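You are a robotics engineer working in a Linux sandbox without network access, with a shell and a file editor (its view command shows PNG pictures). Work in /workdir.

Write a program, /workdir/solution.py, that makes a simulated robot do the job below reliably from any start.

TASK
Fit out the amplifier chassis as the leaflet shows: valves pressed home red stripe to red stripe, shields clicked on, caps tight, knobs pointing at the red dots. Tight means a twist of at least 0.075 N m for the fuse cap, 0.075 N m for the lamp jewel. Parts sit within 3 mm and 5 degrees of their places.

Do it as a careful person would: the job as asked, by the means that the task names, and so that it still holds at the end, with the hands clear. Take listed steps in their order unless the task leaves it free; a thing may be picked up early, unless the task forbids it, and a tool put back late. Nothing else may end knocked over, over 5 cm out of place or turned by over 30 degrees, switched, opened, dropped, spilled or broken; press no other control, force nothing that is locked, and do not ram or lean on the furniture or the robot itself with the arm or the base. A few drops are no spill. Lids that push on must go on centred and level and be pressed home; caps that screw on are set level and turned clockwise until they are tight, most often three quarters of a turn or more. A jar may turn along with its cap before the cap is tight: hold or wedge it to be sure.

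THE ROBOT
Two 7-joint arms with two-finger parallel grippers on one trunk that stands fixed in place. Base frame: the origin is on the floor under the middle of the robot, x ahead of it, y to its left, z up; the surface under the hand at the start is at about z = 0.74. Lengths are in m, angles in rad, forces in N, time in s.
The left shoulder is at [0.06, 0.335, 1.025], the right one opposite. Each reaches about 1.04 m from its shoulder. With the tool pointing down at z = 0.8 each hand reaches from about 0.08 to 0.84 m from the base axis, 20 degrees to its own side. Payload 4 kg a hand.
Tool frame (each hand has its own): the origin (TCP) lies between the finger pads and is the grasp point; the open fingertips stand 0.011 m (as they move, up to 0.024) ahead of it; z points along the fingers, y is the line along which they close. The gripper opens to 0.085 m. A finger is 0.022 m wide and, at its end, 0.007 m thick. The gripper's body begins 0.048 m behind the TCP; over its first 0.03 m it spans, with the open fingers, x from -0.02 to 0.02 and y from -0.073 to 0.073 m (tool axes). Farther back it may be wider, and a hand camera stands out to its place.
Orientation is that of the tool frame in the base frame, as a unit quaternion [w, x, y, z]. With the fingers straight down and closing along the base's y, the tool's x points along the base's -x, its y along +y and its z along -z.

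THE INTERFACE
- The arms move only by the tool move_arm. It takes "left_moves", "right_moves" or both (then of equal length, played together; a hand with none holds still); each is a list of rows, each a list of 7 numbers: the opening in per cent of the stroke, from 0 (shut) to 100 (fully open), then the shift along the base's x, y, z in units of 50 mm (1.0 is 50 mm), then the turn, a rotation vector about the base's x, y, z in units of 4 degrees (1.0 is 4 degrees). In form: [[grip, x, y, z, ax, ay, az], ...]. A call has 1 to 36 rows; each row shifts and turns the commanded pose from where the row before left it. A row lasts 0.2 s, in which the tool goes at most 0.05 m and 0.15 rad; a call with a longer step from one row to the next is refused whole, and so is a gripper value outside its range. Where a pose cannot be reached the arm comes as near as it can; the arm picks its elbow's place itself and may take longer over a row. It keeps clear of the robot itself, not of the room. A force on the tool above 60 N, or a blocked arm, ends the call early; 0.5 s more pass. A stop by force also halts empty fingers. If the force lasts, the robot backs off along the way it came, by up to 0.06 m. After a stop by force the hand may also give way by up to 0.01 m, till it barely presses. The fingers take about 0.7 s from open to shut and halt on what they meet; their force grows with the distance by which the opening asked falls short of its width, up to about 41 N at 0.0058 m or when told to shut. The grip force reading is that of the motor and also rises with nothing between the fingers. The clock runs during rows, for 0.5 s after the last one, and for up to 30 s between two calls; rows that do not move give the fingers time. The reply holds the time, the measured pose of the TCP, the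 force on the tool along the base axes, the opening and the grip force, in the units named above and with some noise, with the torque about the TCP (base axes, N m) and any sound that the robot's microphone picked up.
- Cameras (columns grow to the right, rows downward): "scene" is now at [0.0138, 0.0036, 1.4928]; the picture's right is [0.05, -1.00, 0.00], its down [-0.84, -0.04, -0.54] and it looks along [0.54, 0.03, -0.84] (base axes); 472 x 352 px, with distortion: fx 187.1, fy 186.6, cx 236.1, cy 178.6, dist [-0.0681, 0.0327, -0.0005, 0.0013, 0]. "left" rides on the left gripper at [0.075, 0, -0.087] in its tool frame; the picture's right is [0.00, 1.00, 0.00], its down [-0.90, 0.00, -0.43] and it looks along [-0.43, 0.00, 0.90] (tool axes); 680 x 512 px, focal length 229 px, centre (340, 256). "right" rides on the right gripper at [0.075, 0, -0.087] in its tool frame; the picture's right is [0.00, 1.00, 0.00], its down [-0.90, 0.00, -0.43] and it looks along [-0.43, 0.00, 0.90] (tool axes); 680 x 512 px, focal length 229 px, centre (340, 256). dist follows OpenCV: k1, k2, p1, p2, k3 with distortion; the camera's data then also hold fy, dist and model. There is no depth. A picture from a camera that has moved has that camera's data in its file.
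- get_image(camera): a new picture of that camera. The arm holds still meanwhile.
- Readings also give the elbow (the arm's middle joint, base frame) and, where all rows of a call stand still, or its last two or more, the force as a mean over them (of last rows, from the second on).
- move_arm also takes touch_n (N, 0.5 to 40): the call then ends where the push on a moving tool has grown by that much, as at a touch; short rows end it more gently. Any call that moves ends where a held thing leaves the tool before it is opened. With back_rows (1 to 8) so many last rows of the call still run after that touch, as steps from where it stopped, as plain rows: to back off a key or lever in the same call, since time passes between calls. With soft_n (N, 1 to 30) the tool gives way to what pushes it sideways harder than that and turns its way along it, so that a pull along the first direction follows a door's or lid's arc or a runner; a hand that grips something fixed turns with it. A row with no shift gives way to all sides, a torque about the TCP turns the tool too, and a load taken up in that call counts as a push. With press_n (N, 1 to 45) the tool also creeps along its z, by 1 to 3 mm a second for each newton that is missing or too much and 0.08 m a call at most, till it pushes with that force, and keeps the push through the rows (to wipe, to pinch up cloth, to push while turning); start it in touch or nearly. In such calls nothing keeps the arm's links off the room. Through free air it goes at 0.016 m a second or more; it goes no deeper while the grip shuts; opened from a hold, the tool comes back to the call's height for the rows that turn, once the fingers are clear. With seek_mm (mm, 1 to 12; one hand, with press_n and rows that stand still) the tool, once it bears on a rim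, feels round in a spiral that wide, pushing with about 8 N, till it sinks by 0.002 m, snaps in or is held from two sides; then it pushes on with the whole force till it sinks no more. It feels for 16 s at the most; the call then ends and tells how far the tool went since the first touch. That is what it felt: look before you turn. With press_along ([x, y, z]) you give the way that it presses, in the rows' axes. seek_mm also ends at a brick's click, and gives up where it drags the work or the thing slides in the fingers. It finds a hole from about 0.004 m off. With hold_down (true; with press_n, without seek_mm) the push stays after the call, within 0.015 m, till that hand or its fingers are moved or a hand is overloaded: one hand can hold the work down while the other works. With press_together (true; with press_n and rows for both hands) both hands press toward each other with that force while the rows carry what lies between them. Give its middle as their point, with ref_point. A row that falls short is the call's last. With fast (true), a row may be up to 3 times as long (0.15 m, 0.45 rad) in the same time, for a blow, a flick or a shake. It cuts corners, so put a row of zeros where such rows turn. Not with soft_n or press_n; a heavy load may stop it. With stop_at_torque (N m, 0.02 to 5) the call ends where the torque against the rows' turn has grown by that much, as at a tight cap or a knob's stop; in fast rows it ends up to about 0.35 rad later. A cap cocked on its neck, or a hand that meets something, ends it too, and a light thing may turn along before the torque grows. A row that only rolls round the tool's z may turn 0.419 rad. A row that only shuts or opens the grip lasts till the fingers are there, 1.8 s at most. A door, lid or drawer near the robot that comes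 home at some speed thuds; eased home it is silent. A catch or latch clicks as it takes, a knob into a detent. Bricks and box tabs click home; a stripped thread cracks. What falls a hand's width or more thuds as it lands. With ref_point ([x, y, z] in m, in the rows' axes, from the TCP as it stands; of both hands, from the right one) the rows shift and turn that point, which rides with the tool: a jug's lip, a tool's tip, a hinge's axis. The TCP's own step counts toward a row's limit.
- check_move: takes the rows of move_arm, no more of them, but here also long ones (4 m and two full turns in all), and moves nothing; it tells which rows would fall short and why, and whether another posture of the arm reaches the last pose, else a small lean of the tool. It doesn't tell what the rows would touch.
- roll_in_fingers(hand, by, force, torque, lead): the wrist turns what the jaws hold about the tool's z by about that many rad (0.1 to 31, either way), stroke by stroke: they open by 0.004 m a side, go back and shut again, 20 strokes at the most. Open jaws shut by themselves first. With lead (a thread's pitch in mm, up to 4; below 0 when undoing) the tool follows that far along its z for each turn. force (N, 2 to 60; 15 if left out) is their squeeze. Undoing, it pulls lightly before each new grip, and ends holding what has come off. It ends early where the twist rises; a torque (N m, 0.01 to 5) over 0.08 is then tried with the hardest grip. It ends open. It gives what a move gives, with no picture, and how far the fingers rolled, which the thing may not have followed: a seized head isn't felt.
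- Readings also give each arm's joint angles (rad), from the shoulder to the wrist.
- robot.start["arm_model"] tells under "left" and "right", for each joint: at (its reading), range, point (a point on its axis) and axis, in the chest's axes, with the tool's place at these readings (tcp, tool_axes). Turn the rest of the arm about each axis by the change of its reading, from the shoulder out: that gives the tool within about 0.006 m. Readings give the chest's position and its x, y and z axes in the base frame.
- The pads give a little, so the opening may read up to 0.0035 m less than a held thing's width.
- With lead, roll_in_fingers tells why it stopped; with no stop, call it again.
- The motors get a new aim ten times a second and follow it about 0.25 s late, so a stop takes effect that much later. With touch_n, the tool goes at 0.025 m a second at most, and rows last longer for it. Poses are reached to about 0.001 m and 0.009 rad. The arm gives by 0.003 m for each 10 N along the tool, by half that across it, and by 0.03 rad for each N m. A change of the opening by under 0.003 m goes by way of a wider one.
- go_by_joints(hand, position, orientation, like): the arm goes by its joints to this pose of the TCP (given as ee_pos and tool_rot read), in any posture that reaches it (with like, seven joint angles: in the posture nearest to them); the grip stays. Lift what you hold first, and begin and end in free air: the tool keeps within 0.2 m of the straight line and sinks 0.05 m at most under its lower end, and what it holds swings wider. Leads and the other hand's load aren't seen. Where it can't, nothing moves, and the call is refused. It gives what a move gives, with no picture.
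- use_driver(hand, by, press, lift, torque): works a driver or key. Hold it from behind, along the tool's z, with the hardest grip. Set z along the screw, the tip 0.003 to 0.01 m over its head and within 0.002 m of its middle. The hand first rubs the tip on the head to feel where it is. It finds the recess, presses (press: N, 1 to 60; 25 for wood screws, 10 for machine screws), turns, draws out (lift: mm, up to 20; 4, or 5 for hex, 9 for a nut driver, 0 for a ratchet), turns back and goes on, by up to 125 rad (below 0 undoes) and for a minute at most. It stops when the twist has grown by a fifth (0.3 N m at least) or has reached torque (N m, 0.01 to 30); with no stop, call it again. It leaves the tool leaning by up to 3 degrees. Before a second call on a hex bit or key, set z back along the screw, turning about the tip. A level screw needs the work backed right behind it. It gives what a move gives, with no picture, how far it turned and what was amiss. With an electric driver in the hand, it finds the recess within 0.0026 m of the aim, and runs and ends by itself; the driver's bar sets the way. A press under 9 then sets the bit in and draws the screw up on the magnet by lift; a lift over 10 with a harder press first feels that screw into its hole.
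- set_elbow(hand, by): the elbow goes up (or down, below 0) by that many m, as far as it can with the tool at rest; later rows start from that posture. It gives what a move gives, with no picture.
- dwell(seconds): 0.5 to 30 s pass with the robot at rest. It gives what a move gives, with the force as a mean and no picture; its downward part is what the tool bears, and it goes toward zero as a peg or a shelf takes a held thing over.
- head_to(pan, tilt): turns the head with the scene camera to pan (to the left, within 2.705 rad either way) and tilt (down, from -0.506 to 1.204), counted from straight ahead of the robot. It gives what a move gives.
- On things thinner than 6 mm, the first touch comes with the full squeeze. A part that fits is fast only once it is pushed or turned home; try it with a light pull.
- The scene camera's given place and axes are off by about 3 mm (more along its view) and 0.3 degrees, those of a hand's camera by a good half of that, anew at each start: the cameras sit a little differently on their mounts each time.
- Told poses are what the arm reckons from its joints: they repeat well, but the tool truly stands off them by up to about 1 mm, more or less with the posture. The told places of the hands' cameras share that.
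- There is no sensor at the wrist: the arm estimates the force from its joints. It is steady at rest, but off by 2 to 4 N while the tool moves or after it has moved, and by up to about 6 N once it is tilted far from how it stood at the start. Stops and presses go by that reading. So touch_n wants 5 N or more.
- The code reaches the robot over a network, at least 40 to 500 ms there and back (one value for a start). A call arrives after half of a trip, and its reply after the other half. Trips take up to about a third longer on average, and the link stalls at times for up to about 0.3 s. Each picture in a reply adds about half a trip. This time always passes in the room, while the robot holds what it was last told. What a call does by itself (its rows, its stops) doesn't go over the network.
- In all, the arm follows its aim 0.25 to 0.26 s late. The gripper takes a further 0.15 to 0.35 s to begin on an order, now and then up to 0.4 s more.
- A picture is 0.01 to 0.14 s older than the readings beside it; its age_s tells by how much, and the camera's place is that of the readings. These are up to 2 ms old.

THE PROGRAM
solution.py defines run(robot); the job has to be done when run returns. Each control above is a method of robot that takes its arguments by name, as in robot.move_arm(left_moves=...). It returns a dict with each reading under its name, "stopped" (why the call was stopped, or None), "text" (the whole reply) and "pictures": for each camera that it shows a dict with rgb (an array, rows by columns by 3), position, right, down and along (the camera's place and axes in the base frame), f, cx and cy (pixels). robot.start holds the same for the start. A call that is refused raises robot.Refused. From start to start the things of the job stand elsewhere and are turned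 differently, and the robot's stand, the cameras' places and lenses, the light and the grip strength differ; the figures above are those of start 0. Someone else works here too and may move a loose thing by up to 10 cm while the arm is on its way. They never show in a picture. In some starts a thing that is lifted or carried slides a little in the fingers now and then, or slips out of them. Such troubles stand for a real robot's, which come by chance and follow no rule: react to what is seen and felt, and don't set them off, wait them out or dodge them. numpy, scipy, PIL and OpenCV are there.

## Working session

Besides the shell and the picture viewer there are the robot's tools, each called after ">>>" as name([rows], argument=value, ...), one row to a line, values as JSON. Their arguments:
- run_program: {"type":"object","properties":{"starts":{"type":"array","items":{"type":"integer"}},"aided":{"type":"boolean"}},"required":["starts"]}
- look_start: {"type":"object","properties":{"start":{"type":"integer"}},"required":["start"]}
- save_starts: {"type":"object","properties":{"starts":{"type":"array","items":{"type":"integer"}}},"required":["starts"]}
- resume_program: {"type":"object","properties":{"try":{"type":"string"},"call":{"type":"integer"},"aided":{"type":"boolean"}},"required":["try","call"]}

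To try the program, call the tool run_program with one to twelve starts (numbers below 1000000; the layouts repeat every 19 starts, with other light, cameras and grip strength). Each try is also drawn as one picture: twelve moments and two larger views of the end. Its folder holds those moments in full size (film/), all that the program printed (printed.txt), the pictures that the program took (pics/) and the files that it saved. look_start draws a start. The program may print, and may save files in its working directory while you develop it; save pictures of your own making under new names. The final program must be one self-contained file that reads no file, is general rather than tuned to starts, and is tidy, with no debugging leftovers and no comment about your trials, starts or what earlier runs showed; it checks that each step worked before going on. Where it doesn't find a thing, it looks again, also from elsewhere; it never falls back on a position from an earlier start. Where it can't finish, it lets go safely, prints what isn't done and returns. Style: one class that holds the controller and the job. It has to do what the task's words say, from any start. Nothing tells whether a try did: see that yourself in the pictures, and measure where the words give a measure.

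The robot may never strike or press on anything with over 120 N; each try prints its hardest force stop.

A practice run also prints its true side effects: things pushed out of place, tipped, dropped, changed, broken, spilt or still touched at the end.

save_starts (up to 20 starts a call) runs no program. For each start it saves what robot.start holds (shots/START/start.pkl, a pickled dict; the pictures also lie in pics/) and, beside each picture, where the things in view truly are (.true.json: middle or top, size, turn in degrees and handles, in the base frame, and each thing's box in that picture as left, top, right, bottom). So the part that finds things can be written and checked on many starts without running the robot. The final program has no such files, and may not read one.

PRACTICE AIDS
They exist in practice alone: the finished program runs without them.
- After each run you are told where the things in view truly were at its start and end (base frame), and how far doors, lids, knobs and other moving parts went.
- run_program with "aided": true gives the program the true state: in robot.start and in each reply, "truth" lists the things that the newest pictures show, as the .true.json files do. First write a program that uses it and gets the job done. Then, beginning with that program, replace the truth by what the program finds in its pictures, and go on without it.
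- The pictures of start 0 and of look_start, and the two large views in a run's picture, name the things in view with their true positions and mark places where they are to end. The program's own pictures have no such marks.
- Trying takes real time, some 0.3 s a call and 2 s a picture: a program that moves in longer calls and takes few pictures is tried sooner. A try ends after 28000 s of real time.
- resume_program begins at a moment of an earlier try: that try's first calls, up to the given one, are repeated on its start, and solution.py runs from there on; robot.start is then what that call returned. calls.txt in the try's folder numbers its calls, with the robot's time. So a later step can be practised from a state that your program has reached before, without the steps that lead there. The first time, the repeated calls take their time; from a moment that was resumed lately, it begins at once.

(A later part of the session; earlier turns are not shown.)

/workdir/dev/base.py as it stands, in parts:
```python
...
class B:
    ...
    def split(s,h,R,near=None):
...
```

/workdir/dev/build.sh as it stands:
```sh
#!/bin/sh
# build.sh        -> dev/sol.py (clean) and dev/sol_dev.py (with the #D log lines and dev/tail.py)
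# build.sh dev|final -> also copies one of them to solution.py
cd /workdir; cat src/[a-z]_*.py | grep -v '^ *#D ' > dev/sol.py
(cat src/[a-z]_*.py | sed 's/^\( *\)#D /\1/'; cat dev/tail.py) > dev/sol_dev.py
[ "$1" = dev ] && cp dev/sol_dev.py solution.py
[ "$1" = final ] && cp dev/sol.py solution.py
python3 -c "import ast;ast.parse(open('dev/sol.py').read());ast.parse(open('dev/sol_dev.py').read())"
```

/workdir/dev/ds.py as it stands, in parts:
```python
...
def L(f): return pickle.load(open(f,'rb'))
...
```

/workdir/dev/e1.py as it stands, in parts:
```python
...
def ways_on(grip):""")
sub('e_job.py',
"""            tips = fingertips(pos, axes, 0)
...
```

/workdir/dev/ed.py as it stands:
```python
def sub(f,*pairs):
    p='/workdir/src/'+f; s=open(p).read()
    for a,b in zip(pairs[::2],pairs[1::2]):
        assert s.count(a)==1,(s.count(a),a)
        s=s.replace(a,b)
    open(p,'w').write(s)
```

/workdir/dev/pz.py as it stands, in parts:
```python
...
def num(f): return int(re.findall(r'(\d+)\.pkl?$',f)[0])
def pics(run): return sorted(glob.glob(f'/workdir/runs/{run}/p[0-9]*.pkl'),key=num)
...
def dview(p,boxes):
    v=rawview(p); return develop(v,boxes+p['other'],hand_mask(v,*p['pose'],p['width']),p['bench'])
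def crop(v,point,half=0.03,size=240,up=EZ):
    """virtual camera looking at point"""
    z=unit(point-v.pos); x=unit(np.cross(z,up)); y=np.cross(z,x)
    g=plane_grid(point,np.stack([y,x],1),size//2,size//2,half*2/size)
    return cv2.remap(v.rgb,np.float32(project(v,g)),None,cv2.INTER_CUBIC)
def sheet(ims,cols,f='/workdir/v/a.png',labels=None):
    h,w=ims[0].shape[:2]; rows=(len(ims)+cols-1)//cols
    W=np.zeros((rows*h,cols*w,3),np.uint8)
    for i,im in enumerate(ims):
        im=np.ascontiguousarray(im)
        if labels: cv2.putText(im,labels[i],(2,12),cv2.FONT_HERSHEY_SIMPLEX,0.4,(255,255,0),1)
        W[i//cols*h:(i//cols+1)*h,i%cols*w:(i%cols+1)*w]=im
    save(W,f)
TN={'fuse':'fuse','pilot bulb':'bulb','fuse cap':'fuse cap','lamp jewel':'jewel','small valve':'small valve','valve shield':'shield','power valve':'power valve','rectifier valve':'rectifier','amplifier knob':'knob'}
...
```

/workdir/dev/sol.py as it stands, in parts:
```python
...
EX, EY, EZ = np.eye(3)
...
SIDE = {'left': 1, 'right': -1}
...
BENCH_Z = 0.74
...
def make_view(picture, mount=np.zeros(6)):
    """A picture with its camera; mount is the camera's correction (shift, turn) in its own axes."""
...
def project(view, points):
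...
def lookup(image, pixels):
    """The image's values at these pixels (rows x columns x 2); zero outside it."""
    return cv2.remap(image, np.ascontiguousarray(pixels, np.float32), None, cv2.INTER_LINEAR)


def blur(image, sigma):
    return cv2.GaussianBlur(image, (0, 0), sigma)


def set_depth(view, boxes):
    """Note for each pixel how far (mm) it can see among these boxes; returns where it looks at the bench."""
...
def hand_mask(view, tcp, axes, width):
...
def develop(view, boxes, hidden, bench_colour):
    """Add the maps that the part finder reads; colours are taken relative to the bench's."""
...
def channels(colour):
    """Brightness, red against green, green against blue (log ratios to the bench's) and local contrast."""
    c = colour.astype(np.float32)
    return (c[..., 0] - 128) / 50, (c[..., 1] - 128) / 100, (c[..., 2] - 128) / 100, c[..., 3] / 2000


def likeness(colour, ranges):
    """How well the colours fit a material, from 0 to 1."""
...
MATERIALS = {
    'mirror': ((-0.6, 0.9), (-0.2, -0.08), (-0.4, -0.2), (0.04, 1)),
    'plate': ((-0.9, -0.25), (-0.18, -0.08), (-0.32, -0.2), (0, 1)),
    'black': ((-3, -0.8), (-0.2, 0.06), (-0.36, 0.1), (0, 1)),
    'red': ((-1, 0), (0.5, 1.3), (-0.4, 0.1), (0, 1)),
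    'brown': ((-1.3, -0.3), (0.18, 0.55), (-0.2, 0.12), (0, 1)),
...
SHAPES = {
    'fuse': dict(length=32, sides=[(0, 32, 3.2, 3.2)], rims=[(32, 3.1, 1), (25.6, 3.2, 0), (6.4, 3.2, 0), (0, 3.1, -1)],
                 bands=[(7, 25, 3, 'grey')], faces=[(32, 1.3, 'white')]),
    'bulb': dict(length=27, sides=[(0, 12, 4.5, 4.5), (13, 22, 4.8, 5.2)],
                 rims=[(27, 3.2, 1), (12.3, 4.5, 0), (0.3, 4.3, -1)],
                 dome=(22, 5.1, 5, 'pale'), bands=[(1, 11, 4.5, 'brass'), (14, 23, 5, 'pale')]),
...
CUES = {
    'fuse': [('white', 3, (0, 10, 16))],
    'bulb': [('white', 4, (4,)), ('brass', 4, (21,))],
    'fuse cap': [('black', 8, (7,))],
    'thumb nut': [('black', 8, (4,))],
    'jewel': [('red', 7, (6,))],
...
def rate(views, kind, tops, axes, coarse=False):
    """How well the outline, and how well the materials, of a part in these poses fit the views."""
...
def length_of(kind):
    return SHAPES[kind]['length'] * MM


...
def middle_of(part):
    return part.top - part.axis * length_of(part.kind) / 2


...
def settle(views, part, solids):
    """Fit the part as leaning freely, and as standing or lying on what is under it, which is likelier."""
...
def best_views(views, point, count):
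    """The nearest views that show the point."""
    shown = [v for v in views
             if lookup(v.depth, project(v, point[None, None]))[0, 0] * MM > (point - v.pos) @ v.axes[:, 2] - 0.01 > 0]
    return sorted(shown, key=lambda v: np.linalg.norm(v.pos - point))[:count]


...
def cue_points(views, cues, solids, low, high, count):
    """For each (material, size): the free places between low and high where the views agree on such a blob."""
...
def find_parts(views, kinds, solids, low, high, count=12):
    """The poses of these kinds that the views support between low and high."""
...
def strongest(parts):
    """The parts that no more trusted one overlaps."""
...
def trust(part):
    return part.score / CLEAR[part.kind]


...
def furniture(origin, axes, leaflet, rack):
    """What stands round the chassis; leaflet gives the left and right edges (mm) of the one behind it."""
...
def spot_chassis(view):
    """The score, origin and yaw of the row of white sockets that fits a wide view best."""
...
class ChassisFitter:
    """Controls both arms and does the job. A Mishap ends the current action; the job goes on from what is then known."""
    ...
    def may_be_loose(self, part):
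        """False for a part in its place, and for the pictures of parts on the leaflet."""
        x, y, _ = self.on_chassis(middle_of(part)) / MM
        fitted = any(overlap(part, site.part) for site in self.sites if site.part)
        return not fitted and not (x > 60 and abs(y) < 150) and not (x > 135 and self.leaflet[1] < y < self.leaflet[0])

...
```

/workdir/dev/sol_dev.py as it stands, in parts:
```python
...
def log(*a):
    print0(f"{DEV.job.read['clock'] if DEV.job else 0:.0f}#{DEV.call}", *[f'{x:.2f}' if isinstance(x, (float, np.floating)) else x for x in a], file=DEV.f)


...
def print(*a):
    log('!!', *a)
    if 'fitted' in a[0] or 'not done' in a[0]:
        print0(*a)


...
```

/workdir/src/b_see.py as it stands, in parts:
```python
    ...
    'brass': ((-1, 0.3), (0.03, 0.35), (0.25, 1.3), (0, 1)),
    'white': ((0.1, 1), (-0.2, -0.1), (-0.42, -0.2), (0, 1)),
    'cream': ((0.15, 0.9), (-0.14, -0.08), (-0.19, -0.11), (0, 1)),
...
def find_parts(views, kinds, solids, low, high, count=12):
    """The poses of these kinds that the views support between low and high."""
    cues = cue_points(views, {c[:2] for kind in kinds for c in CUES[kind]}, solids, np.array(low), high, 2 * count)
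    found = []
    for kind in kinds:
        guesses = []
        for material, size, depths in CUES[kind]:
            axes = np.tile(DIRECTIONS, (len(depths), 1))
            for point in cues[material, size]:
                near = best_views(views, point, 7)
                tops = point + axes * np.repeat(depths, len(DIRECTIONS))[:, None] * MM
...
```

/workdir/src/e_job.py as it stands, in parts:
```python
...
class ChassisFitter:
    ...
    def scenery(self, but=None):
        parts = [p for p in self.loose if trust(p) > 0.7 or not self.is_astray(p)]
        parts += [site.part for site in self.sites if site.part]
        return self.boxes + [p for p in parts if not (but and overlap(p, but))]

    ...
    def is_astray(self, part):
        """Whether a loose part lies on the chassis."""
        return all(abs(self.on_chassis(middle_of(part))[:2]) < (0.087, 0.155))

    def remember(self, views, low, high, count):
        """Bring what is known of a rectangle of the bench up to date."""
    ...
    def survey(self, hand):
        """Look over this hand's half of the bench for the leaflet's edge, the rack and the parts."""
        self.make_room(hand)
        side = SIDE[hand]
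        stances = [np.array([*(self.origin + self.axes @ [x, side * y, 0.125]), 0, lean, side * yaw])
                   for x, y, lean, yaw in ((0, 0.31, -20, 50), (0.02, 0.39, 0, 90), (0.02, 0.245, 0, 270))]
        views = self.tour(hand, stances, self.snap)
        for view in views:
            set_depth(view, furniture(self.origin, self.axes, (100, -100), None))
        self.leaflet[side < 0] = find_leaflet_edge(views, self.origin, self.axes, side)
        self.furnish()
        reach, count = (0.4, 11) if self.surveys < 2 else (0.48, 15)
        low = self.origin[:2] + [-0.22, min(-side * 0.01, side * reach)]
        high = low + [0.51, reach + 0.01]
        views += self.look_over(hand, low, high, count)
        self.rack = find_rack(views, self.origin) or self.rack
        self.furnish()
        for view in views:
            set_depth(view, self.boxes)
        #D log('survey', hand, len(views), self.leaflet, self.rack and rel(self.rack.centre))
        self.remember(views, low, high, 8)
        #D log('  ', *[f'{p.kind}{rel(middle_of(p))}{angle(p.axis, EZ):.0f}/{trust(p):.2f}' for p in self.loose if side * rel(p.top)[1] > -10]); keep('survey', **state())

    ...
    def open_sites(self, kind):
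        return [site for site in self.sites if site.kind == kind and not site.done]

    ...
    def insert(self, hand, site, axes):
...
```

```bash
cd /workdir; grep -v '  check ' runs/029_start132/log.txt | cut -c1-330 | head -70
```

```text
8#7   noway left [-20   0  90] [0. 0. 0.] -> [-20 -70  90] [0. 0. 0.] route [70.1  0.1]
8#9   noway left [-20   0  90] [0. 0. 0.] -> [-20   0  90] [25.  0.  0.] route [ 0.8 24.9]
23#18 calibrated left 4 [ 2.   0.  -0.7 -3.   0.6  0. ] [665.1 -50.4 797.2] -0.14
73#60 survey left 14 [np.int64(210), -320] [ -8 246 -46]
73#60    rectifier[ 22 273  -2]0/1.10 power valve[149 327 -15]0/1.03 small valve[ 24 221 -14]0/1.03 small valve[-34 219 -14]0/1.02 small valve[-36 270 -14]0/0.99 power valve[ 82 223  -9]0/0.97
109#80 calibrated right 6 [ 0.4 -0.4  2.8  2.1 -0.9  5.7] [665.6 -50.9 796.3] -0.27
156#122 survey right 14 [np.int64(210), np.int64(-212)] [ -8 246 -46]
156#122    thumb nut[  38 -350  -51]0/1.19 thumb nut[  94 -350  -51]0/1.13 thumb nut[ -18 -350  -51]0/1.11 fuse cap[-155 -175  -47]0/1.02 thumb nut[ -74 -350  -51]0/1.01 knob[ -17 -242  -48]0/1.00 jewel[-120 -116  -45]0/1.00 bulb[-115  -83  -43]0/0.99 knob[  63 -286  -48]0/0.97 shield[ 117 -275  -23]0/0.97 shield[ 169 -276  -23]
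180#134 seen right bulb@[-115  -84  -43] tilt 0 tr 0.94 sg inf was 0.99
180#134 grasp right slant 0 insert 1.33 [  0.   0. -10.]
192#138   glimpse 0.89 bulb@[-115  -84  -43] tilt 0 tr 1.01
199#142   shut 9.50 27.80 off [0.1 0.1 0.4] F [-1.0, 0.6, 1.1]
202#143 on right insert 0.42 [ -0.1  -0.  -90. ]
207#146   hover bulb@[-59 -72  36] tilt 0 tr 1.01 marks 5 [ 0.3 -0.1  0. ]
208#148   > move_arm {'touch_n': 6} stopped in row 7 (right hand): the force on the tool changed by as much as was asked; the commanded pose now lies on the row's line, as far along as the tool got ['heard: snap']
211#148   touch [-0.8  0.2 -0.3] True [0.0, -0.4, 2.1]
221#158 check bulb@[-58 -72  14] tilt 0 tr 0.84 sg inf off [ 0.  -0.4  0. ] other 0.04 [-0.6 -2.1  0.1] 9.67 True
276#202 survey left 14 [np.int64(210), np.int64(-212)] [ -8 246 -46]
276#202    rectifier[ 21 273  -2]0/1.10 power valve[ 82 223  -9]0/1.07 power valve[149 327 -15]0/1.05 small valve[ 24 221 -14]0/1.03 small valve[-36 271 -14]0/1.00 small valve[-34 219 -14]0/1.00 fuse[-45 387 -46]84/0.63 fuse[-87 388 -46]84/0.60
340#246 survey right 14 [np.int64(210), np.int64(-212)] [ -8 246 -46]
340#246    thumb nut[  38 -350  -51]0/1.16 thumb nut[ -18 -350  -51]0/1.12 thumb nut[  94 -350  -51]0/1.10 thumb nut[ -74 -350  -51]0/1.03 fuse cap[-155 -176  -47]0/1.02 shield[  73 -221  -23]0/1.00 knob[  63 -286  -48]0/0.99 knob[ -17 -242  -48]0/0.98 shield[ 117 -275  -23]0/0.97 jewel[-120 -116  -45]0/0.96 shield[ 169 -276  -2
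364#260 !! fuse: the fuse is not there
428#314 survey left 18 [np.int64(210), np.int64(-212)] [ -8 246 -46]
428#314    rectifier[ 22 273  -2]0/1.09 power valve[149 326 -15]0/1.06 power valve[ 82 224  -9]0/1.00 small valve[-34 219 -14]0/0.99 small valve[-36 271 -14]0/0.99 small valve[ 24 221 -14]0/0.94 fuse[-44 386 -44]77/0.57 fuse cap[ 53 393  13]0/0.56
512#371 survey right 18 [np.int64(210), np.int64(-212)] [ -8 246 -46]
512#371    thumb nut[  39 -350  -51]0/1.17 thumb nut[  95 -350  -51]0/1.13 thumb nut[ -17 -350  -51]0/1.09 thumb nut[ -74 -350  -51]0/1.07 shield[  73 -221  -23]0/1.02 fuse cap[-155 -176  -47]0/1.01 knob[  64 -285  -48]0/0.98 knob[ -17 -242  -48]0/0.98 jewel[-120 -116  -45]0/0.97 shield[ 118 -275  -23]0/0.97 knob[ -52 -193  -48]
545#386 !! fuse: the fuse is not there
617#441 survey left 18 [np.int64(210), np.int64(-212)] [ -8 246 -46]
617#441    rectifier[ 22 273  -2]0/1.09 power valve[149 327 -15]0/1.06 small valve[-36 270 -14]0/1.01 power valve[ 82 224  -9]0/1.01 small valve[ 24 221 -14]0/0.99 small valve[-34 219 -14]0/0.97 knob[211 475  46]141/0.63 fuse[-45 387 -45]80/0.57
693#497 survey right 18 [np.int64(210), np.int64(-212)] [ -8 246 -46]
693#497    thumb nut[  39 -350  -51]0/1.14 thumb nut[ -17 -350  -51]0/1.11 thumb nut[  95 -350  -51]0/1.10 thumb nut[ -74 -350  -51]0/1.03 fuse cap[-155 -176  -47]0/1.02 knob[  64 -286  -48]0/1.00 knob[ -52 -193  -48]0/1.00 knob[ -17 -242  -48]0/0.99 shield[  73 -221  -23]0/0.98 shield[ 117 -275  -23]0/0.95 shield[ 170 -276  -23
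721#511 unclear left fuse@[-43 384 -53] tilt 90 tr 0.51
721#511 !! fuse: the fuse is not plain to see
791#565 survey left 18 [np.int64(210), np.int64(-212)] [ -8 246 -46]
791#565    rectifier[ 21 273  -2]0/1.09 power valve[149 327 -15]0/1.05 small valve[-34 219 -14]0/1.02 power valve[ 82 223  -9]0/0.99 small valve[-36 270 -14]0/0.99 small valve[ 23 221 -14]0/0.96 knob[211 475  46]141/0.63 fuse[-45 387 -45]80/0.57
865#621 survey right 18 [np.int64(210), np.int64(-212)] [ -8 246 -46]
865#621    thumb nut[  38 -350  -51]0/1.18 thumb nut[  94 -350  -51]0/1.13 thumb nut[ -17 -350  -51]0/1.13 thumb nut[ -74 -350  -51]0/1.05 fuse cap[-155 -176  -47]0/1.02 knob[ -52 -193  -48]0/1.00 knob[  64 -285  -48]0/0.99 knob[ -96 -300  -48]0/0.97 knob[ -17 -242  -48]0/0.97 shield[ 117 -275  -23]0/0.97 shield[  73 -222  -23]0
876#623 !! not done: fuse, jewel, fuse cap, small valve, shield, power valve, rectifier, knob
876#623 END cpu 102.46 real 744.40 MB 295
```

```bash
cd /workdir/dev; export OMP_NUM_THREADS=1 OPENBLAS_NUM_THREADS=1; cat > q42.py <<'E'
from pz import *
run='029_start132'
d=L(f'/workdir/runs/{run}/survey_60.pk')
ps=[L(p) for p in pics(run) if 18<num(p)<=60]
views=[dview(p,d['boxes']) for p in ps]
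m=np.array([0.57,0.218,0.76])
near=best_views(views,m+0.012*EZ,7)
print(len(views),len(near))
f=settle(near,Record(kind='fuse',top=m+0.016*EZ,axis=EZ),d['boxes']); print(f,trust(f))
print(rate(near,'fuse',f.top[None],f.axis[None]))
for v in near:
    print(np.linalg.norm(v.pos-m).round(3),[np.round(x,2) for x in rate([v],'fuse',f.top[None],f.axis[None])],v.bench_colour,[np.round(c,2) for c in channels(lookup(v.colour,project(v,(f.top-np.array([0,0.003,0.01])[:,None]*EZ)[None]))[0])])
low=d['origin'][:2]+[-0.22,-0.01]; high=low+[0.51,0.41]
c=cue_points(views,{('white',3)},d['boxes'],np.array([*low,BENCH_Z+0.003]),[*high,BENCH_Z+0.105],100)['white',3]
print(len(c),[(i,np.round((p-f.top)*1000)) for i,p in enumerate(c) if np.linalg.norm(p-m)<0.03])
print(np.round((c[:20]-d['origin'])*1000))
ims=[crop(v,m,0.03,200) for v in near]
run2='029_start151'
d2=L(sorted(glob.glob(f'/workdir/runs/{run2}/survey_*.pk'),key=num)[0]); v2=[dview(L(p),d2['boxes']) for p in pics(run2) if 18<num(p)<=62]
ims+=[crop(v,m,0.03,200) for v in best_views(v2,m+0.012*EZ,7)]
sheet(ims,7)
E
python q42.py
```

```text
14 7
namespace(kind='fuse', top=array([0.57, 0.22, 0.78]), axis=array([0., 0., 1.]), score=np.float64(1.2136453151702882), mark=None) 0.8369967690829574
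(array([0.79], dtype=float32), array([0.66], dtype=float32))
0.229 [array([1.11], dtype=float32), array([0.16], dtype=float32)] [4.98 0.27 0.41] [array([0.54, 0.54, 0.54], dtype=float32), array([-0.27, -0.27, -0.26], dtype=float32), array([-0.23, -0.23, -0.23], dtype=float32), array([0.07, 0.07, 0.08], dtype=float32)]
0.231 [array([0.44], dtype=float32), array([0.73], dtype=float32)] [4.75 0.28 0.42] [array([ 0.58,  0.4 , -0.42], dtype=float32), array([-0.13, -0.14, -0.14], dtype=float32), array([-0.22, -0.24, -0.27], dtype=float32), array([0.1 , 0.09, 0.03], dtype=float32)]
0.246 [array([0.28], dtype=float32), array([0.71], dtype=float32)] [4.88 0.27 0.4 ] [array([ 0.32,  0.02, -0.44], dtype=float32), array([-0.13, -0.12, -0.12], dtype=float32), array([-0.24, -0.22, -0.23], dtype=float32), array([0.1 , 0.08, 0.03], dtype=float32)]
0.246 [array([0.61], dtype=float32), array([0.77], dtype=float32)] [4.89 0.28 0.44] [array([ 0.24,  0.06, -0.26], dtype=float32), array([-0.15, -0.15, -0.15], dtype=float32), array([-0.24, -0.27, -0.28], dtype=float32), array([0.1 , 0.1 , 0.07], dtype=float32)]
0.269 [array([0.45], dtype=float32), array([0.79], dtype=float32)] [4.91 0.28 0.44] [array([ 0.14, -0.22, -0.04], dtype=float32), array([-0.13, -0.13, -0.16], dtype=float32), array([-0.23, -0.25, -0.3 ], dtype=float32), array([0.1 , 0.09, 0.08], dtype=float32)]
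0.27 [array([0.44], dtype=float32), array([0.46], dtype=float32)] [4.92 0.26 0.38] [array([ 0.62, -0.16, -0.6 ], dtype=float32), array([-0.25, -0.15, -0.13], dtype=float32), array([-0.31, -0.24, -0.22], dtype=float32), array([0.11, 0.1 , 0.02], dtype=float32)]
0.278 [array([0.64], dtype=float32), array([0.13], dtype=float32)] [4.92 0.28 0.42] [array([ 0.66,  0.64, -0.5 ], dtype=float32), array([-0.28, -0.27, -0.11], dtype=float32), array([-0.42, -0.41, -0.22], dtype=float32), array([0.1 , 0.1 , 0.05], dtype=float32)]
100 [(21, array([1., 1., 0.]))]
[[ 143.  332.   16.]
 [  53.  392.   21.]
 [ -43.  374.  -44.]
 [ 143.  320.   16.]
 [-172.  362.  -50.]
 [ -85.  374.  -44.]
 [  14.  281.   36.]
 [ -85.  344.  -44.]
 [ -40.  275.    4.]
 [ -43.  344.  -47.]
 [ -46.  398.  -44.]
 [ -46.  386.  -44.]
 [ -85.  392.  -44.]
 [ 137.  104.   33.]
 [ -85.  359.  -47.]
 [-130.  362.  -50.]
 [ -85.  401.  -44.]
 [ -40.  266.    4.]
 [  32.  269.   33.]
 [ -37.  224.    4.]]
```

View /workdir/v/a.png

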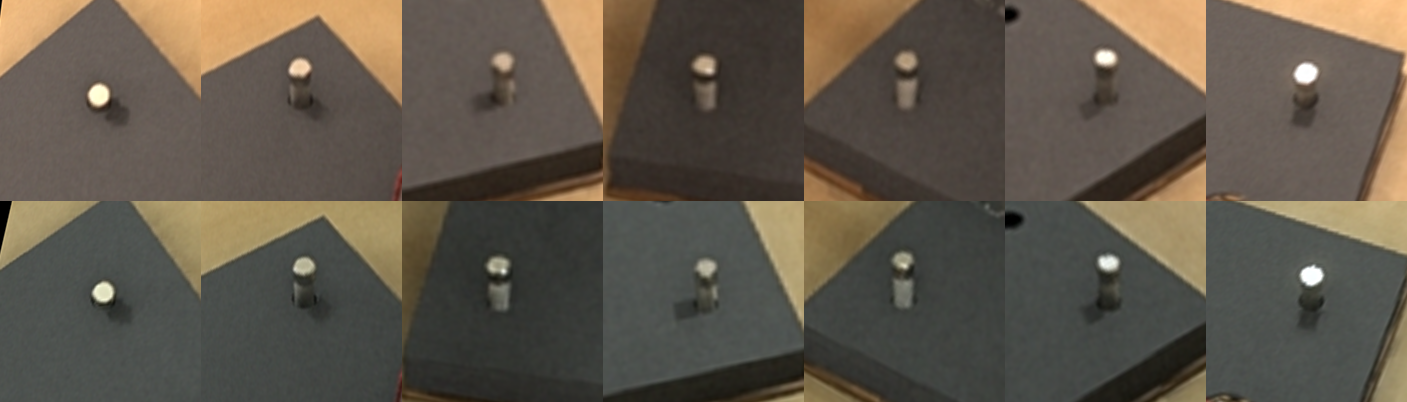

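```bash
cd /workdir/dev; export OMP_NUM_THREADS=1 OPENBLAS_NUM_THREADS=1; python -c "
from pz import *
print(T[18][:2] if isinstance(T[18],list) else list(T[18].items())[:2])"; df -h /workdir | tail -1; ls -d ../runs/0{19,20,22,28,29}_* | wc -l
cat > q43.py <<'E'
from pz import *
import sol,collections
def load(run):
    fs=sorted(glob.glob(f'/workdir/runs/{run}/survey_*.pk'),key=num)[:2]; out=[]
    cal=[int(re.match(r'\d+#(\d+)',l)[1]) for l in open(f'/workdir/runs/{run}/log.txt') if ' calibrated ' in l]
    for f,c,side in zip(fs,cal,(1,-1)):
        d=L(f); views=[dview(L(p),d['boxes']) for p in pics(run) if c<num(p)<=num(f)]
        low=d['origin'][:2]+[-0.22,min(-side*0.01,side*0.4)]
        out.append((d,views,low,low+[0.51,0.41],side))
    return out
def truth(run,d,side):
    k=int(run.split('start')[1])%19
    return [(TN[t['name']],np.array(t['centre'])) for t in T[k] if t['name'] in TN and side*(t['centre'][1]-d['origin'][1])>0]
RUNS=[os.path.basename(r) for n in ('019','020','022','028','029') for r in sorted(glob.glob(f'/workdir/runs/{n}_*'))]
if __name__=='__main__':
    R=collections.defaultdict(list)
    for run in RUNS[int(sys.argv[1])::2]:
        for d,views,low,high,side in load(run):
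            cues=cue_points(views,{c[:2] for k in CUES for c in CUES[k]},d['boxes'],np.array([*low,BENCH_Z+0.003]),[*high,BENCH_Z+0.105],200)
            for kind,c in truth(run,d,side):
                r=min([i for m,s,_ in CUES[kind] for i,p in enumerate(cues[m,s]) if np.linalg.norm((p-c)[:2])<(0.012 if length_of(kind)<0.04 else 0.03)] or [999])
                R[kind].append((r,run[9:]))
    for k,v in R.items(): print(k,len(v),sorted(v)[::-1][:7])
E
(python q43.py 0 > /tmp/o0 & python q43.py 1 > /tmp/o1; wait); cat /tmp/o0 /tmp/o1
```

```text
[{'name': 'fuse', 'centre': [0.57, 0.218, 0.76], 'size': [0.006, 0.006, 0.032], 'yaw': -88.0, 'tilt': 0, 'foot_top_z': [0.744, 0.776]}, {'name': 'pilot bulb', 'centre': [0.55, -0.134, 0.753], 'size': [0.01, 0.01, 0.027], 'yaw': 70.0, 'tilt': 0, 'foot_top_z': [0.74, 0.767]}]
/dev/vda        252G   31G   51G  38% /
44
fuse 22 [(4, '41'), (3, '45'), (1, '64'), (1, '42'), (1, '36'), (1, '35'), (1, '32')]
bulb 22 [(0, '67'), (0, '64'), (0, '58'), (0, '49'), (0, '46'), (0, '45'), (0, '42')]
small valve 66 [(10, '58'), (6, '58'), (5, '242'), (4, '41'), (3, '67'), (3, '46'), (3, '33')]
power valve 44 [(11, '67'), (10, '116'), (9, '110'), (8, '40'), (6, '46'), (6, '42'), (5, '64')]
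rectifier 22 [(0, '67'), (0, '64'), (0, '58'), (0, '49'), (0, '46'), (0, '45'), (0, '42')]
fuse cap 22 [(4, '67'), (4, '41'), (4, '40'), (4, '36'), (4, '35'), (4, '32'), (4, '242')]
jewel 22 [(0, '67'), (0, '64'), (0, '58'), (0, '49'), (0, '46'), (0, '45'), (0, '42')]
shield 66 [(13, '35'), (8, '242'), (7, '64'), (7, '33'), (6, '58'), (5, '58'), (5, '41')]
knob 74 [(3, '67'), (3, '64'), (3, '58'), (3, '49'), (3, '46'), (3, '45'), (3, '42')]
fuse 22 [(21, '132'), (4, '38'), (4, '119'), (3, '31'), (2, '83'), (2, '37'), (2, '111')]
bulb 22 [(0, '83'), (0, '62'), (0, '54'), (0, '51'), (0, '48'), (0, '47'), (0, '44')]
small valve 66 [(10, '115'), (9, '115'), (6, '39'), (5, '31'), (4, '48'), (4, '47'), (3, '44')]
power valve 44 [(11, '48'), (9, '200'), (7, '34'), (7, '115'), (5, '83'), (5, '111'), (4, '54')]
rectifier 22 [(0, '83'), (0, '62'), (0, '54'), (0, '51'), (0, '48'), (0, '47'), (0, '44')]
fuse cap 22 [(4, '54'), (4, '51'), (4, '48'), (4, '34'), (4, '31'), (4, '200'), (4, '117')]
jewel 22 [(0, '83'), (0, '62'), (0, '54'), (0, '51'), (0, '48'), (0, '47'), (0, '44')]
shield 66 [(9, '43'), (7, '109'), (6, '54'), (6, '38'), (6, '117'), (6, '113'), (5, '62')]
knob 77 [(4, '132'), (3, '83'), (3, '62'), (3, '54'), (3, '51'), (3, '48'), (3, '47')]
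```

```bash
cd /workdir/dev; export OMP_NUM_THREADS=1 OPENBLAS_NUM_THREADS=1; cat > q44.py <<'E'
from q43 import *
R=collections.defaultdict(list); F=[]; t=0; n=0; B=[]
for run in RUNS[int(sys.argv[1])::2]:
    for d,views,low,high,side in load(run):
        t0=time.process_time()
        found=find_parts(views,list(SHAPES),d['boxes'],[*low,BENCH_Z+0.003],[*high,BENCH_Z+0.105],8)
        t+=time.process_time()-t0; n+=1; B.append(np.median([v.bench_colour for v in views],0))
        j=ChassisFitter.__new__(ChassisFitter); vars(j).update(d)
        found=strongest([p for p in found if trust(p)>0.55 and j.may_be_loose(p)])
        tr=truth(run,d,side)
        for kind,c in tr:
            R[kind].append((round(float(max([trust(p) for p in found if p.kind==kind and np.linalg.norm(middle_of(p)-c)<0.008] or [0])),2),run[9:]))
        F+=[(round(float(trust(p)),2),p.kind,run[9:],np.round((middle_of(p)-d['origin'])*1000).astype(int).tolist()) for p in found if p.kind not in('thumb nut','knob') and not any(np.linalg.norm(middle_of(p)-c)<0.008 and k==p.kind for k,c in truth(run,d,1)+truth(run,d,-1))]
for k,v in R.items(): print(k,len(v),'mean',np.mean([a for a,_ in v]).round(3),*[f'{a}:{b}' for a,b in sorted(v)[:6]])
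print('false',len(F),sorted(F)[::-1][:6]); print('cpu',t/n,np.min(B,0),np.max(B,0))
E
(python q44.py 0 > /tmp/o0 & python q44.py 1 > /tmp/o1; wait); cat /tmp/o0 /tmp/o1
```

```text
fuse 22 mean 0.847 0.73:108 0.76:36 0.77:32 0.81:110 0.82:131 0.83:112
bulb 22 mean 0.921 0.64:36 0.79:242 0.8:131 0.8:45 0.81:150 0.84:64
small valve 66 mean 0.982 0.74:32 0.75:49 0.78:108 0.78:58 0.84:41 0.86:114
power valve 44 mean 1.014 0.87:242 0.9:118 0.9:42 0.93:36 0.93:36 0.93:41
rectifier 22 mean 1.098 0.98:242 0.99:41 1.03:32 1.04:110 1.04:36 1.06:118
fuse cap 22 mean 1.004 0.88:35 0.89:110 0.89:118 0.94:64 0.95:108 0.96:58
jewel 22 mean 0.98 0.85:110 0.86:58 0.88:41 0.89:118 0.92:35 0.92:49
shield 66 mean 0.955 0.8:118 0.83:118 0.84:110 0.87:108 0.88:41 0.88:58
knob 74 mean 0.963 0.8:118 0.81:110 0.81:118 0.83:110 0.86:58 0.88:242
false 87 [(0.68, 'bulb', '42', [1, -32, 20]), (0.68, 'bulb', '118', [1, -30, 20]), (0.67, 'fuse', '114', [123, 207, -35]), (0.67, 'bulb', '35', [4, 2, 5]), (0.66, 'bulb', '46', [-147, -395, -52]), (0.66, 'bulb', '42', [-147, -394, -52])]
cpu 4.958446679636364 [4.59 0.11 0.34] [4.94 0.25 0.44]
fuse 22 mean 0.832 0.0:132 0.8:39 0.81:43 0.82:34 0.84:51 0.84:54
bulb 22 mean 0.994 0.8:83 0.88:31 0.88:43 0.9:113 0.94:37 0.96:117
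small valve 66 mean 1.002 0.74:39 0.79:51 0.82:115 0.88:31 0.88:39 0.91:200
power valve 44 mean 1.03 0.86:43 0.89:62 0.93:31 0.94:119 0.95:113 0.96:31
rectifier 22 mean 1.043 0.0:62 0.91:43 0.98:119 1.04:39 1.05:44 1.06:113
fuse cap 22 mean 1.026 0.91:200 0.92:48 0.95:43 0.98:113 0.99:34 0.99:37
jewel 22 mean 0.976 0.85:113 0.88:44 0.89:38 0.92:200 0.92:37 0.94:115
shield 66 mean 0.961 0.85:43 0.85:43 0.85:43 0.89:44 0.9:34 0.91:113
knob 77 mean 0.982 0.87:34 0.88:132 0.88:34 0.9:43 0.91:44 0.91:47
false 81 [(0.7, 'bulb', '31', [-147, -394, -52]), (0.66, 'bulb', '83', [0, -33, 20]), (0.66, 'bulb', '83', [-148, -394, -52]), (0.66, 'bulb', '117', [-148, -394, -52]), (0.65, 'bulb', '44', [0, -31, 20]), (0.64, 'fuse', '54', [150, -392, -21])]
cpu 4.971834762545455 [4.61 0.14 0.37] [5.   0.28 0.44]
```

```bash
cd /workdir; export OMP_NUM_THREADS=1 OPENBLAS_NUM_THREADS=1; grep -E 'rectifier' runs/022_start62/log.txt | cut -c1-150 | head -5; cat > /tmp/e.py <<'E'
import sys; sys.path.insert(0,'/workdir/dev')
from ed import sub
sub('b_see.py',
"'white': ((0.1, 1), (-0.2, -0.1), (-0.42, -0.2), (0, 1)),","'white': ((0.1, 1), (-0.28, -0.09), (-0.44, -0.2), (0, 1)),",
"solids, np.array(low), high, 2 * count)","solids, np.array(low), high, 5 * count)")
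sub('e_job.py',
"""        self.remember(views, low, high, 8)
""","""        self.remember(views, low, high, 8 + 4 * self.surveys)
""")
E
python /tmp/e.py; sh dev/build.sh; cd dev; (python q44.py 0 > /tmp/o0 & python q44.py 1 > /tmp/o1; wait); cat /tmp/o0 /tmp/o1
```

```text
72#62    small valve[-28 353 -27]0/1.09 bulb[-195   58  -43]0/1.04 small valve[ -5 207 -14]0/1.02 jewel[-133  109  -45]0/1.02 small valve[-63 205 -14]
1055#621 seen left rectifier@[236 323 -38] tilt 90 tr 0.79 mark None sg inf was 0.62
1065#625   glimpse 0.47 rectifier@[237 323 -38] tilt 90 tr 0.74 mark None
1076#631 !! rectifier: the fingers missed the rectifier
1101#644 seen left rectifier@[207 347 -38] tilt 90 tr 0.91 mark 61.6 sg 1.01 was 0.79
fuse 22 mean 0.85 0.73:108 0.77:32 0.78:36 0.82:110 0.82:131 0.83:112
bulb 22 mean 0.922 0.64:36 0.8:131 0.8:242 0.8:45 0.81:150 0.84:64
small valve 66 mean 0.983 0.74:32 0.75:49 0.78:108 0.78:58 0.84:41 0.86:114
power valve 44 mean 1.015 0.87:242 0.9:118 0.9:42 0.93:36 0.93:36 0.93:41
rectifier 22 mean 1.098 0.98:242 0.99:41 1.03:32 1.04:110 1.04:36 1.06:118
fuse cap 22 mean 1.004 0.88:35 0.89:110 0.89:118 0.94:64 0.95:108 0.96:58
jewel 22 mean 0.98 0.85:110 0.86:58 0.88:41 0.89:118 0.92:35 0.92:49
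shield 66 mean 0.955 0.8:118 0.83:118 0.84:110 0.87:108 0.88:41 0.88:58
knob 74 mean 0.963 0.8:118 0.81:110 0.81:118 0.83:110 0.86:58 0.88:242
false 109 [(0.68, 'bulb', '42', [1, -32, 20]), (0.68, 'bulb', '118', [1, -30, 20]), (0.68, 'bulb', '116', [2, 5, 5]), (0.67, 'fuse', '114', [123, 207, -35]), (0.67, 'fuse', '108', [-77, 23, 3]), (0.67, 'bulb', '35', [4, 2, 5])]
cpu 6.3912982600454535 [4.59 0.11 0.34] [4.94 0.25 0.44]
fuse 22 mean 0.877 0.81:39 0.81:43 0.82:34 0.84:51 0.84:54 0.85:117
bulb 22 mean 0.994 0.8:83 0.88:31 0.88:43 0.9:113 0.94:37 0.96:117
small valve 66 mean 1.002 0.74:39 0.79:51 0.82:115 0.88:31 0.88:39 0.91:200
power valve 44 mean 1.031 0.89:43 0.89:62 0.93:31 0.94:119 0.95:113 0.97:132
rectifier 22 mean 1.043 0.0:62 0.91:43 0.98:119 1.04:39 1.05:44 1.06:113
fuse cap 22 mean 1.026 0.91:200 0.92:48 0.95:43 0.98:113 0.99:34 0.99:37
jewel 22 mean 0.976 0.85:113 0.88:44 0.89:38 0.92:200 0.92:37 0.94:115
shield 66 mean 0.961 0.85:43 0.85:43 0.85:43 0.89:44 0.9:34 0.91:113
knob 77 mean 0.982 0.87:34 0.88:132 0.88:34 0.9:43 0.91:44 0.91:47
false 106 [(0.81, 'fuse', '151', [13, 3, 6]), (0.7, 'bulb', '31', [-147, -394, -52]), (0.69, 'fuse', '34', [-77, -23, 3]), (0.67, 'fuse', '62', [121, -187, -53]), (0.67, 'fuse', '43', [-77, -23, 3]), (0.67, 'fuse', '38', [122, 207, -35])]
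cpu 6.471282858113637 [4.61 0.14 0.37] [5.   0.28 0.44]
```

```bash
cd /workdir/dev; export OMP_NUM_THREADS=1 OPENBLAS_NUM_THREADS=1; cat > q45.py <<'E'
from q43 import *
ims=[]
for d,views,low,high,side in load('029_start151'):
    found=find_parts(views,['fuse'],d['boxes'],[*low,BENCH_Z+0.003],[*high,BENCH_Z+0.105],8)
    for p in found:
        print(side,np.round((middle_of(p)-d['origin'])*1000),p.axis,round(trust(p),2))
    m=d['origin']+[0.013,0.003,0.006]
    ims+=([crop(v,m,0.035,200) for v in best_views(views,m,7)]+[np.zeros((200,200,3),np.uint8)]*7)[:7]
sheet(ims,7)
E
python q45.py
```

```text
1 [-96. 268. -36.] [0. 0. 1.] 0.92
1 [-87. 388. -45.] [-0.07 -0.99  0.12] 0.57
1 [-44. 388. -46.] [ 0.02 -0.99  0.11] 0.57
1 [-87. 388. -46.] [-0.07 -0.99  0.12] 0.57
1 [-44. 388. -46.] [ 0.03 -0.99  0.1 ] 0.57
1 [-90. 387. -53.] [0.05 1.   0.  ] 0.52
1 [133.  -1.  -8.] [ 0.52 -0.82  0.22] 0.46
1 [151. 104.  18.] [ 0.08 -0.02  1.  ] 0.49
-1 [13.  3.  6.] [-0.82 -0.43  0.37] 0.81
-1 [ 128. -100.  -22.] [-0.31  0.    0.95] 0.62
-1 [129. -89. -22.] [-0.28 -0.34  0.9 ] 0.6
-1 [110. -51.  47.] [-0.27 -0.91 -0.32] 0.56
-1 [-76. -19.   3.] [ 0.05 -1.    0.  ] 0.62
-1 [ 114. -120.   20.] [-0.33 -0.15  0.93] 0.53
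-1 [138. -72.  -7.] [-0.66 -0.65 -0.38] 0.53
-1 [ 114. -113.   16.] [-0.46 -0.07  0.88] 0.52Traceback (most recent call last):
  File "/workdir/dev/q45.py", line 9, in <module>
    sheet(ims,7)
    ~~~~~^^^^^^^
  File "/workdir/dev/pz.py", line 21, in sheet
    W[i//cols*h:(i//cols+1)*h,i%cols*w:(i%cols+1)*w]=im
    ~^^^^^^^^^^^^^^^^^^^^^^^^^^^^^^^^^^^^^^^^^^^^^^^
ValueError: could not broadcast input array from shape (200,200,3) into shape (201,201,3)
```

View /workdir/v/a.png

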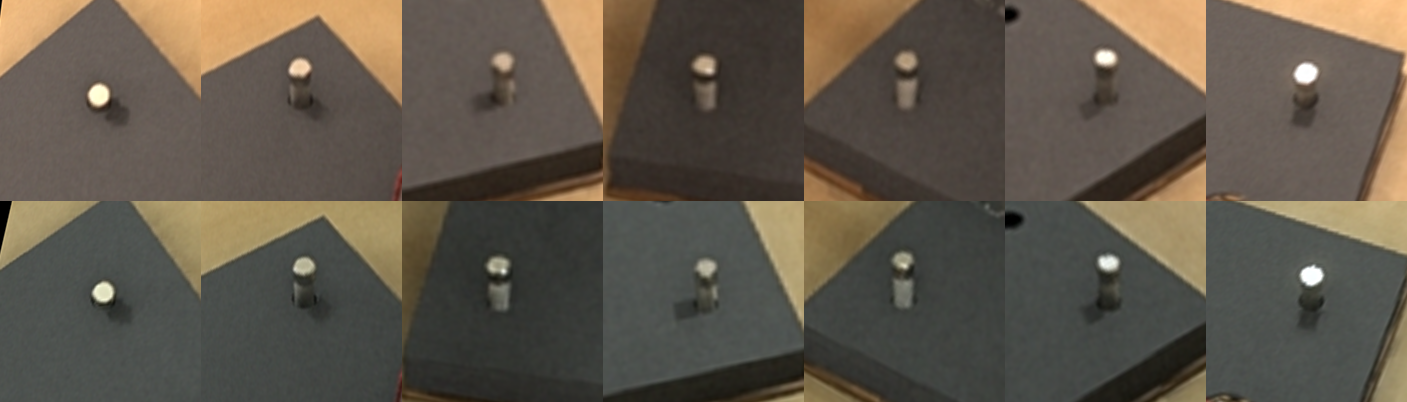

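```bash
cd /workdir; export OMP_NUM_THREADS=1 OPENBLAS_NUM_THREADS=1; cat > /tmp/e.py <<'E'
import sys; sys.path.insert(0,'/workdir/dev')
from ed import sub
sub('e_job.py',
"if trust(p) > 0.7 or not self.is_astray(p)]","if not self.is_astray(p) or trust(p) > 0.7 and self.open_sites(p.kind)]")
E
python /tmp/e.py; sh dev/build.sh dev; cd dev; cat > q46.py <<'E'
from pz import *
rows=[]
for f in sorted(glob.glob('/workdir/shots/*/start.pkl'),key=lambda f:int(f.split('/')[-2])):
    n=int(f.split('/')[-2]); s=L(f)
    sc,o,yaw=spot_chassis(make_view(s['pictures']['scene']))
    for h in SIDE:
        v=make_view(s['pictures'][h]); w,x,y,z=s[h+'_tool_rot']
        hid=hand_mask(v,np.array(s[h+'_ee_pos']),Rotation.from_quat([x,y,z,w]).as_matrix(),0.085)
        boxes=furniture(o,np.eye(3),(320,-320),None)
        develop(v,boxes,hid,np.array([4.9,.19,.4])); bench=set_depth(v,boxes)
        g=v.rgb.astype(np.float32).mean(2); hp=g-blur(g,1.5)
        b=bench&(likeness(v.colour,MATERIALS['bench'])>0.3)
        noise=np.median(abs(hp[b]))/np.median(g[b])*100
        e1=np.hypot(*np.gradient(g)); e2=np.hypot(*np.gradient(blur(g,1.5)))
        sharp=np.percentile(e1,99.5)/np.percentile(e2,99.5)
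        rows.append((n,h[0],*v.bench_colour,noise,sharp))
names=['bright','r/g','g/b','noise','sharp']
for k,nm in enumerate(names):
    r=sorted(rows,key=lambda r:r[2+k]); print(nm,'median',round(float(r[len(r)//2][2+k]),2),'low',*[f'{x[0]}{x[1]}:{x[2+k]:.2f}' for x in r[:7]],'high',*[f'{x[0]}{x[1]}:{x[2+k]:.2f}' for x in r[-7:]])
E
python q46.py
```

```text
bright median 4.8 low 208r:4.57 227r:4.58 212r:4.58 18l:4.59 252r:4.59 234l:4.62 227l:4.63 high 209r:4.94 235l:4.94 225l:4.94 214r:4.95 215l:4.96 220l:4.96 200l:5.01
r/g median 0.2 low 221r:0.11 233r:0.12 217l:0.12 205l:0.12 206r:0.13 206l:0.14 250r:0.14 high 13r:0.26 213r:0.26 245l:0.27 227r:0.27 208l:0.29 18l:0.29 207l:0.30
g/b median 0.41 low 233r:0.34 217l:0.35 221r:0.35 206l:0.35 8l:0.35 210r:0.36 205l:0.36 high 226r:0.48 207l:0.48 208r:0.49 208l:0.50 18l:0.52 18r:0.52 227r:0.53
noise median 0.81 low 256r:0.45 6r:0.46 2r:0.46 239r:0.47 203r:0.47 209l:0.48 210l:0.48 high 11r:1.27 236r:1.29 10l:1.31 227r:1.38 12r:1.39 234l:1.42 227l:1.51
sharp median 2.32 low 7r:1.65 16r:1.65 228l:1.67 254r:1.67 218r:1.68 247l:1.69 9l:1.69 high 1r:3.07 240l:3.13 212l:3.16 239l:3.20 211l:3.21 220l:3.22 11l:3.32
```

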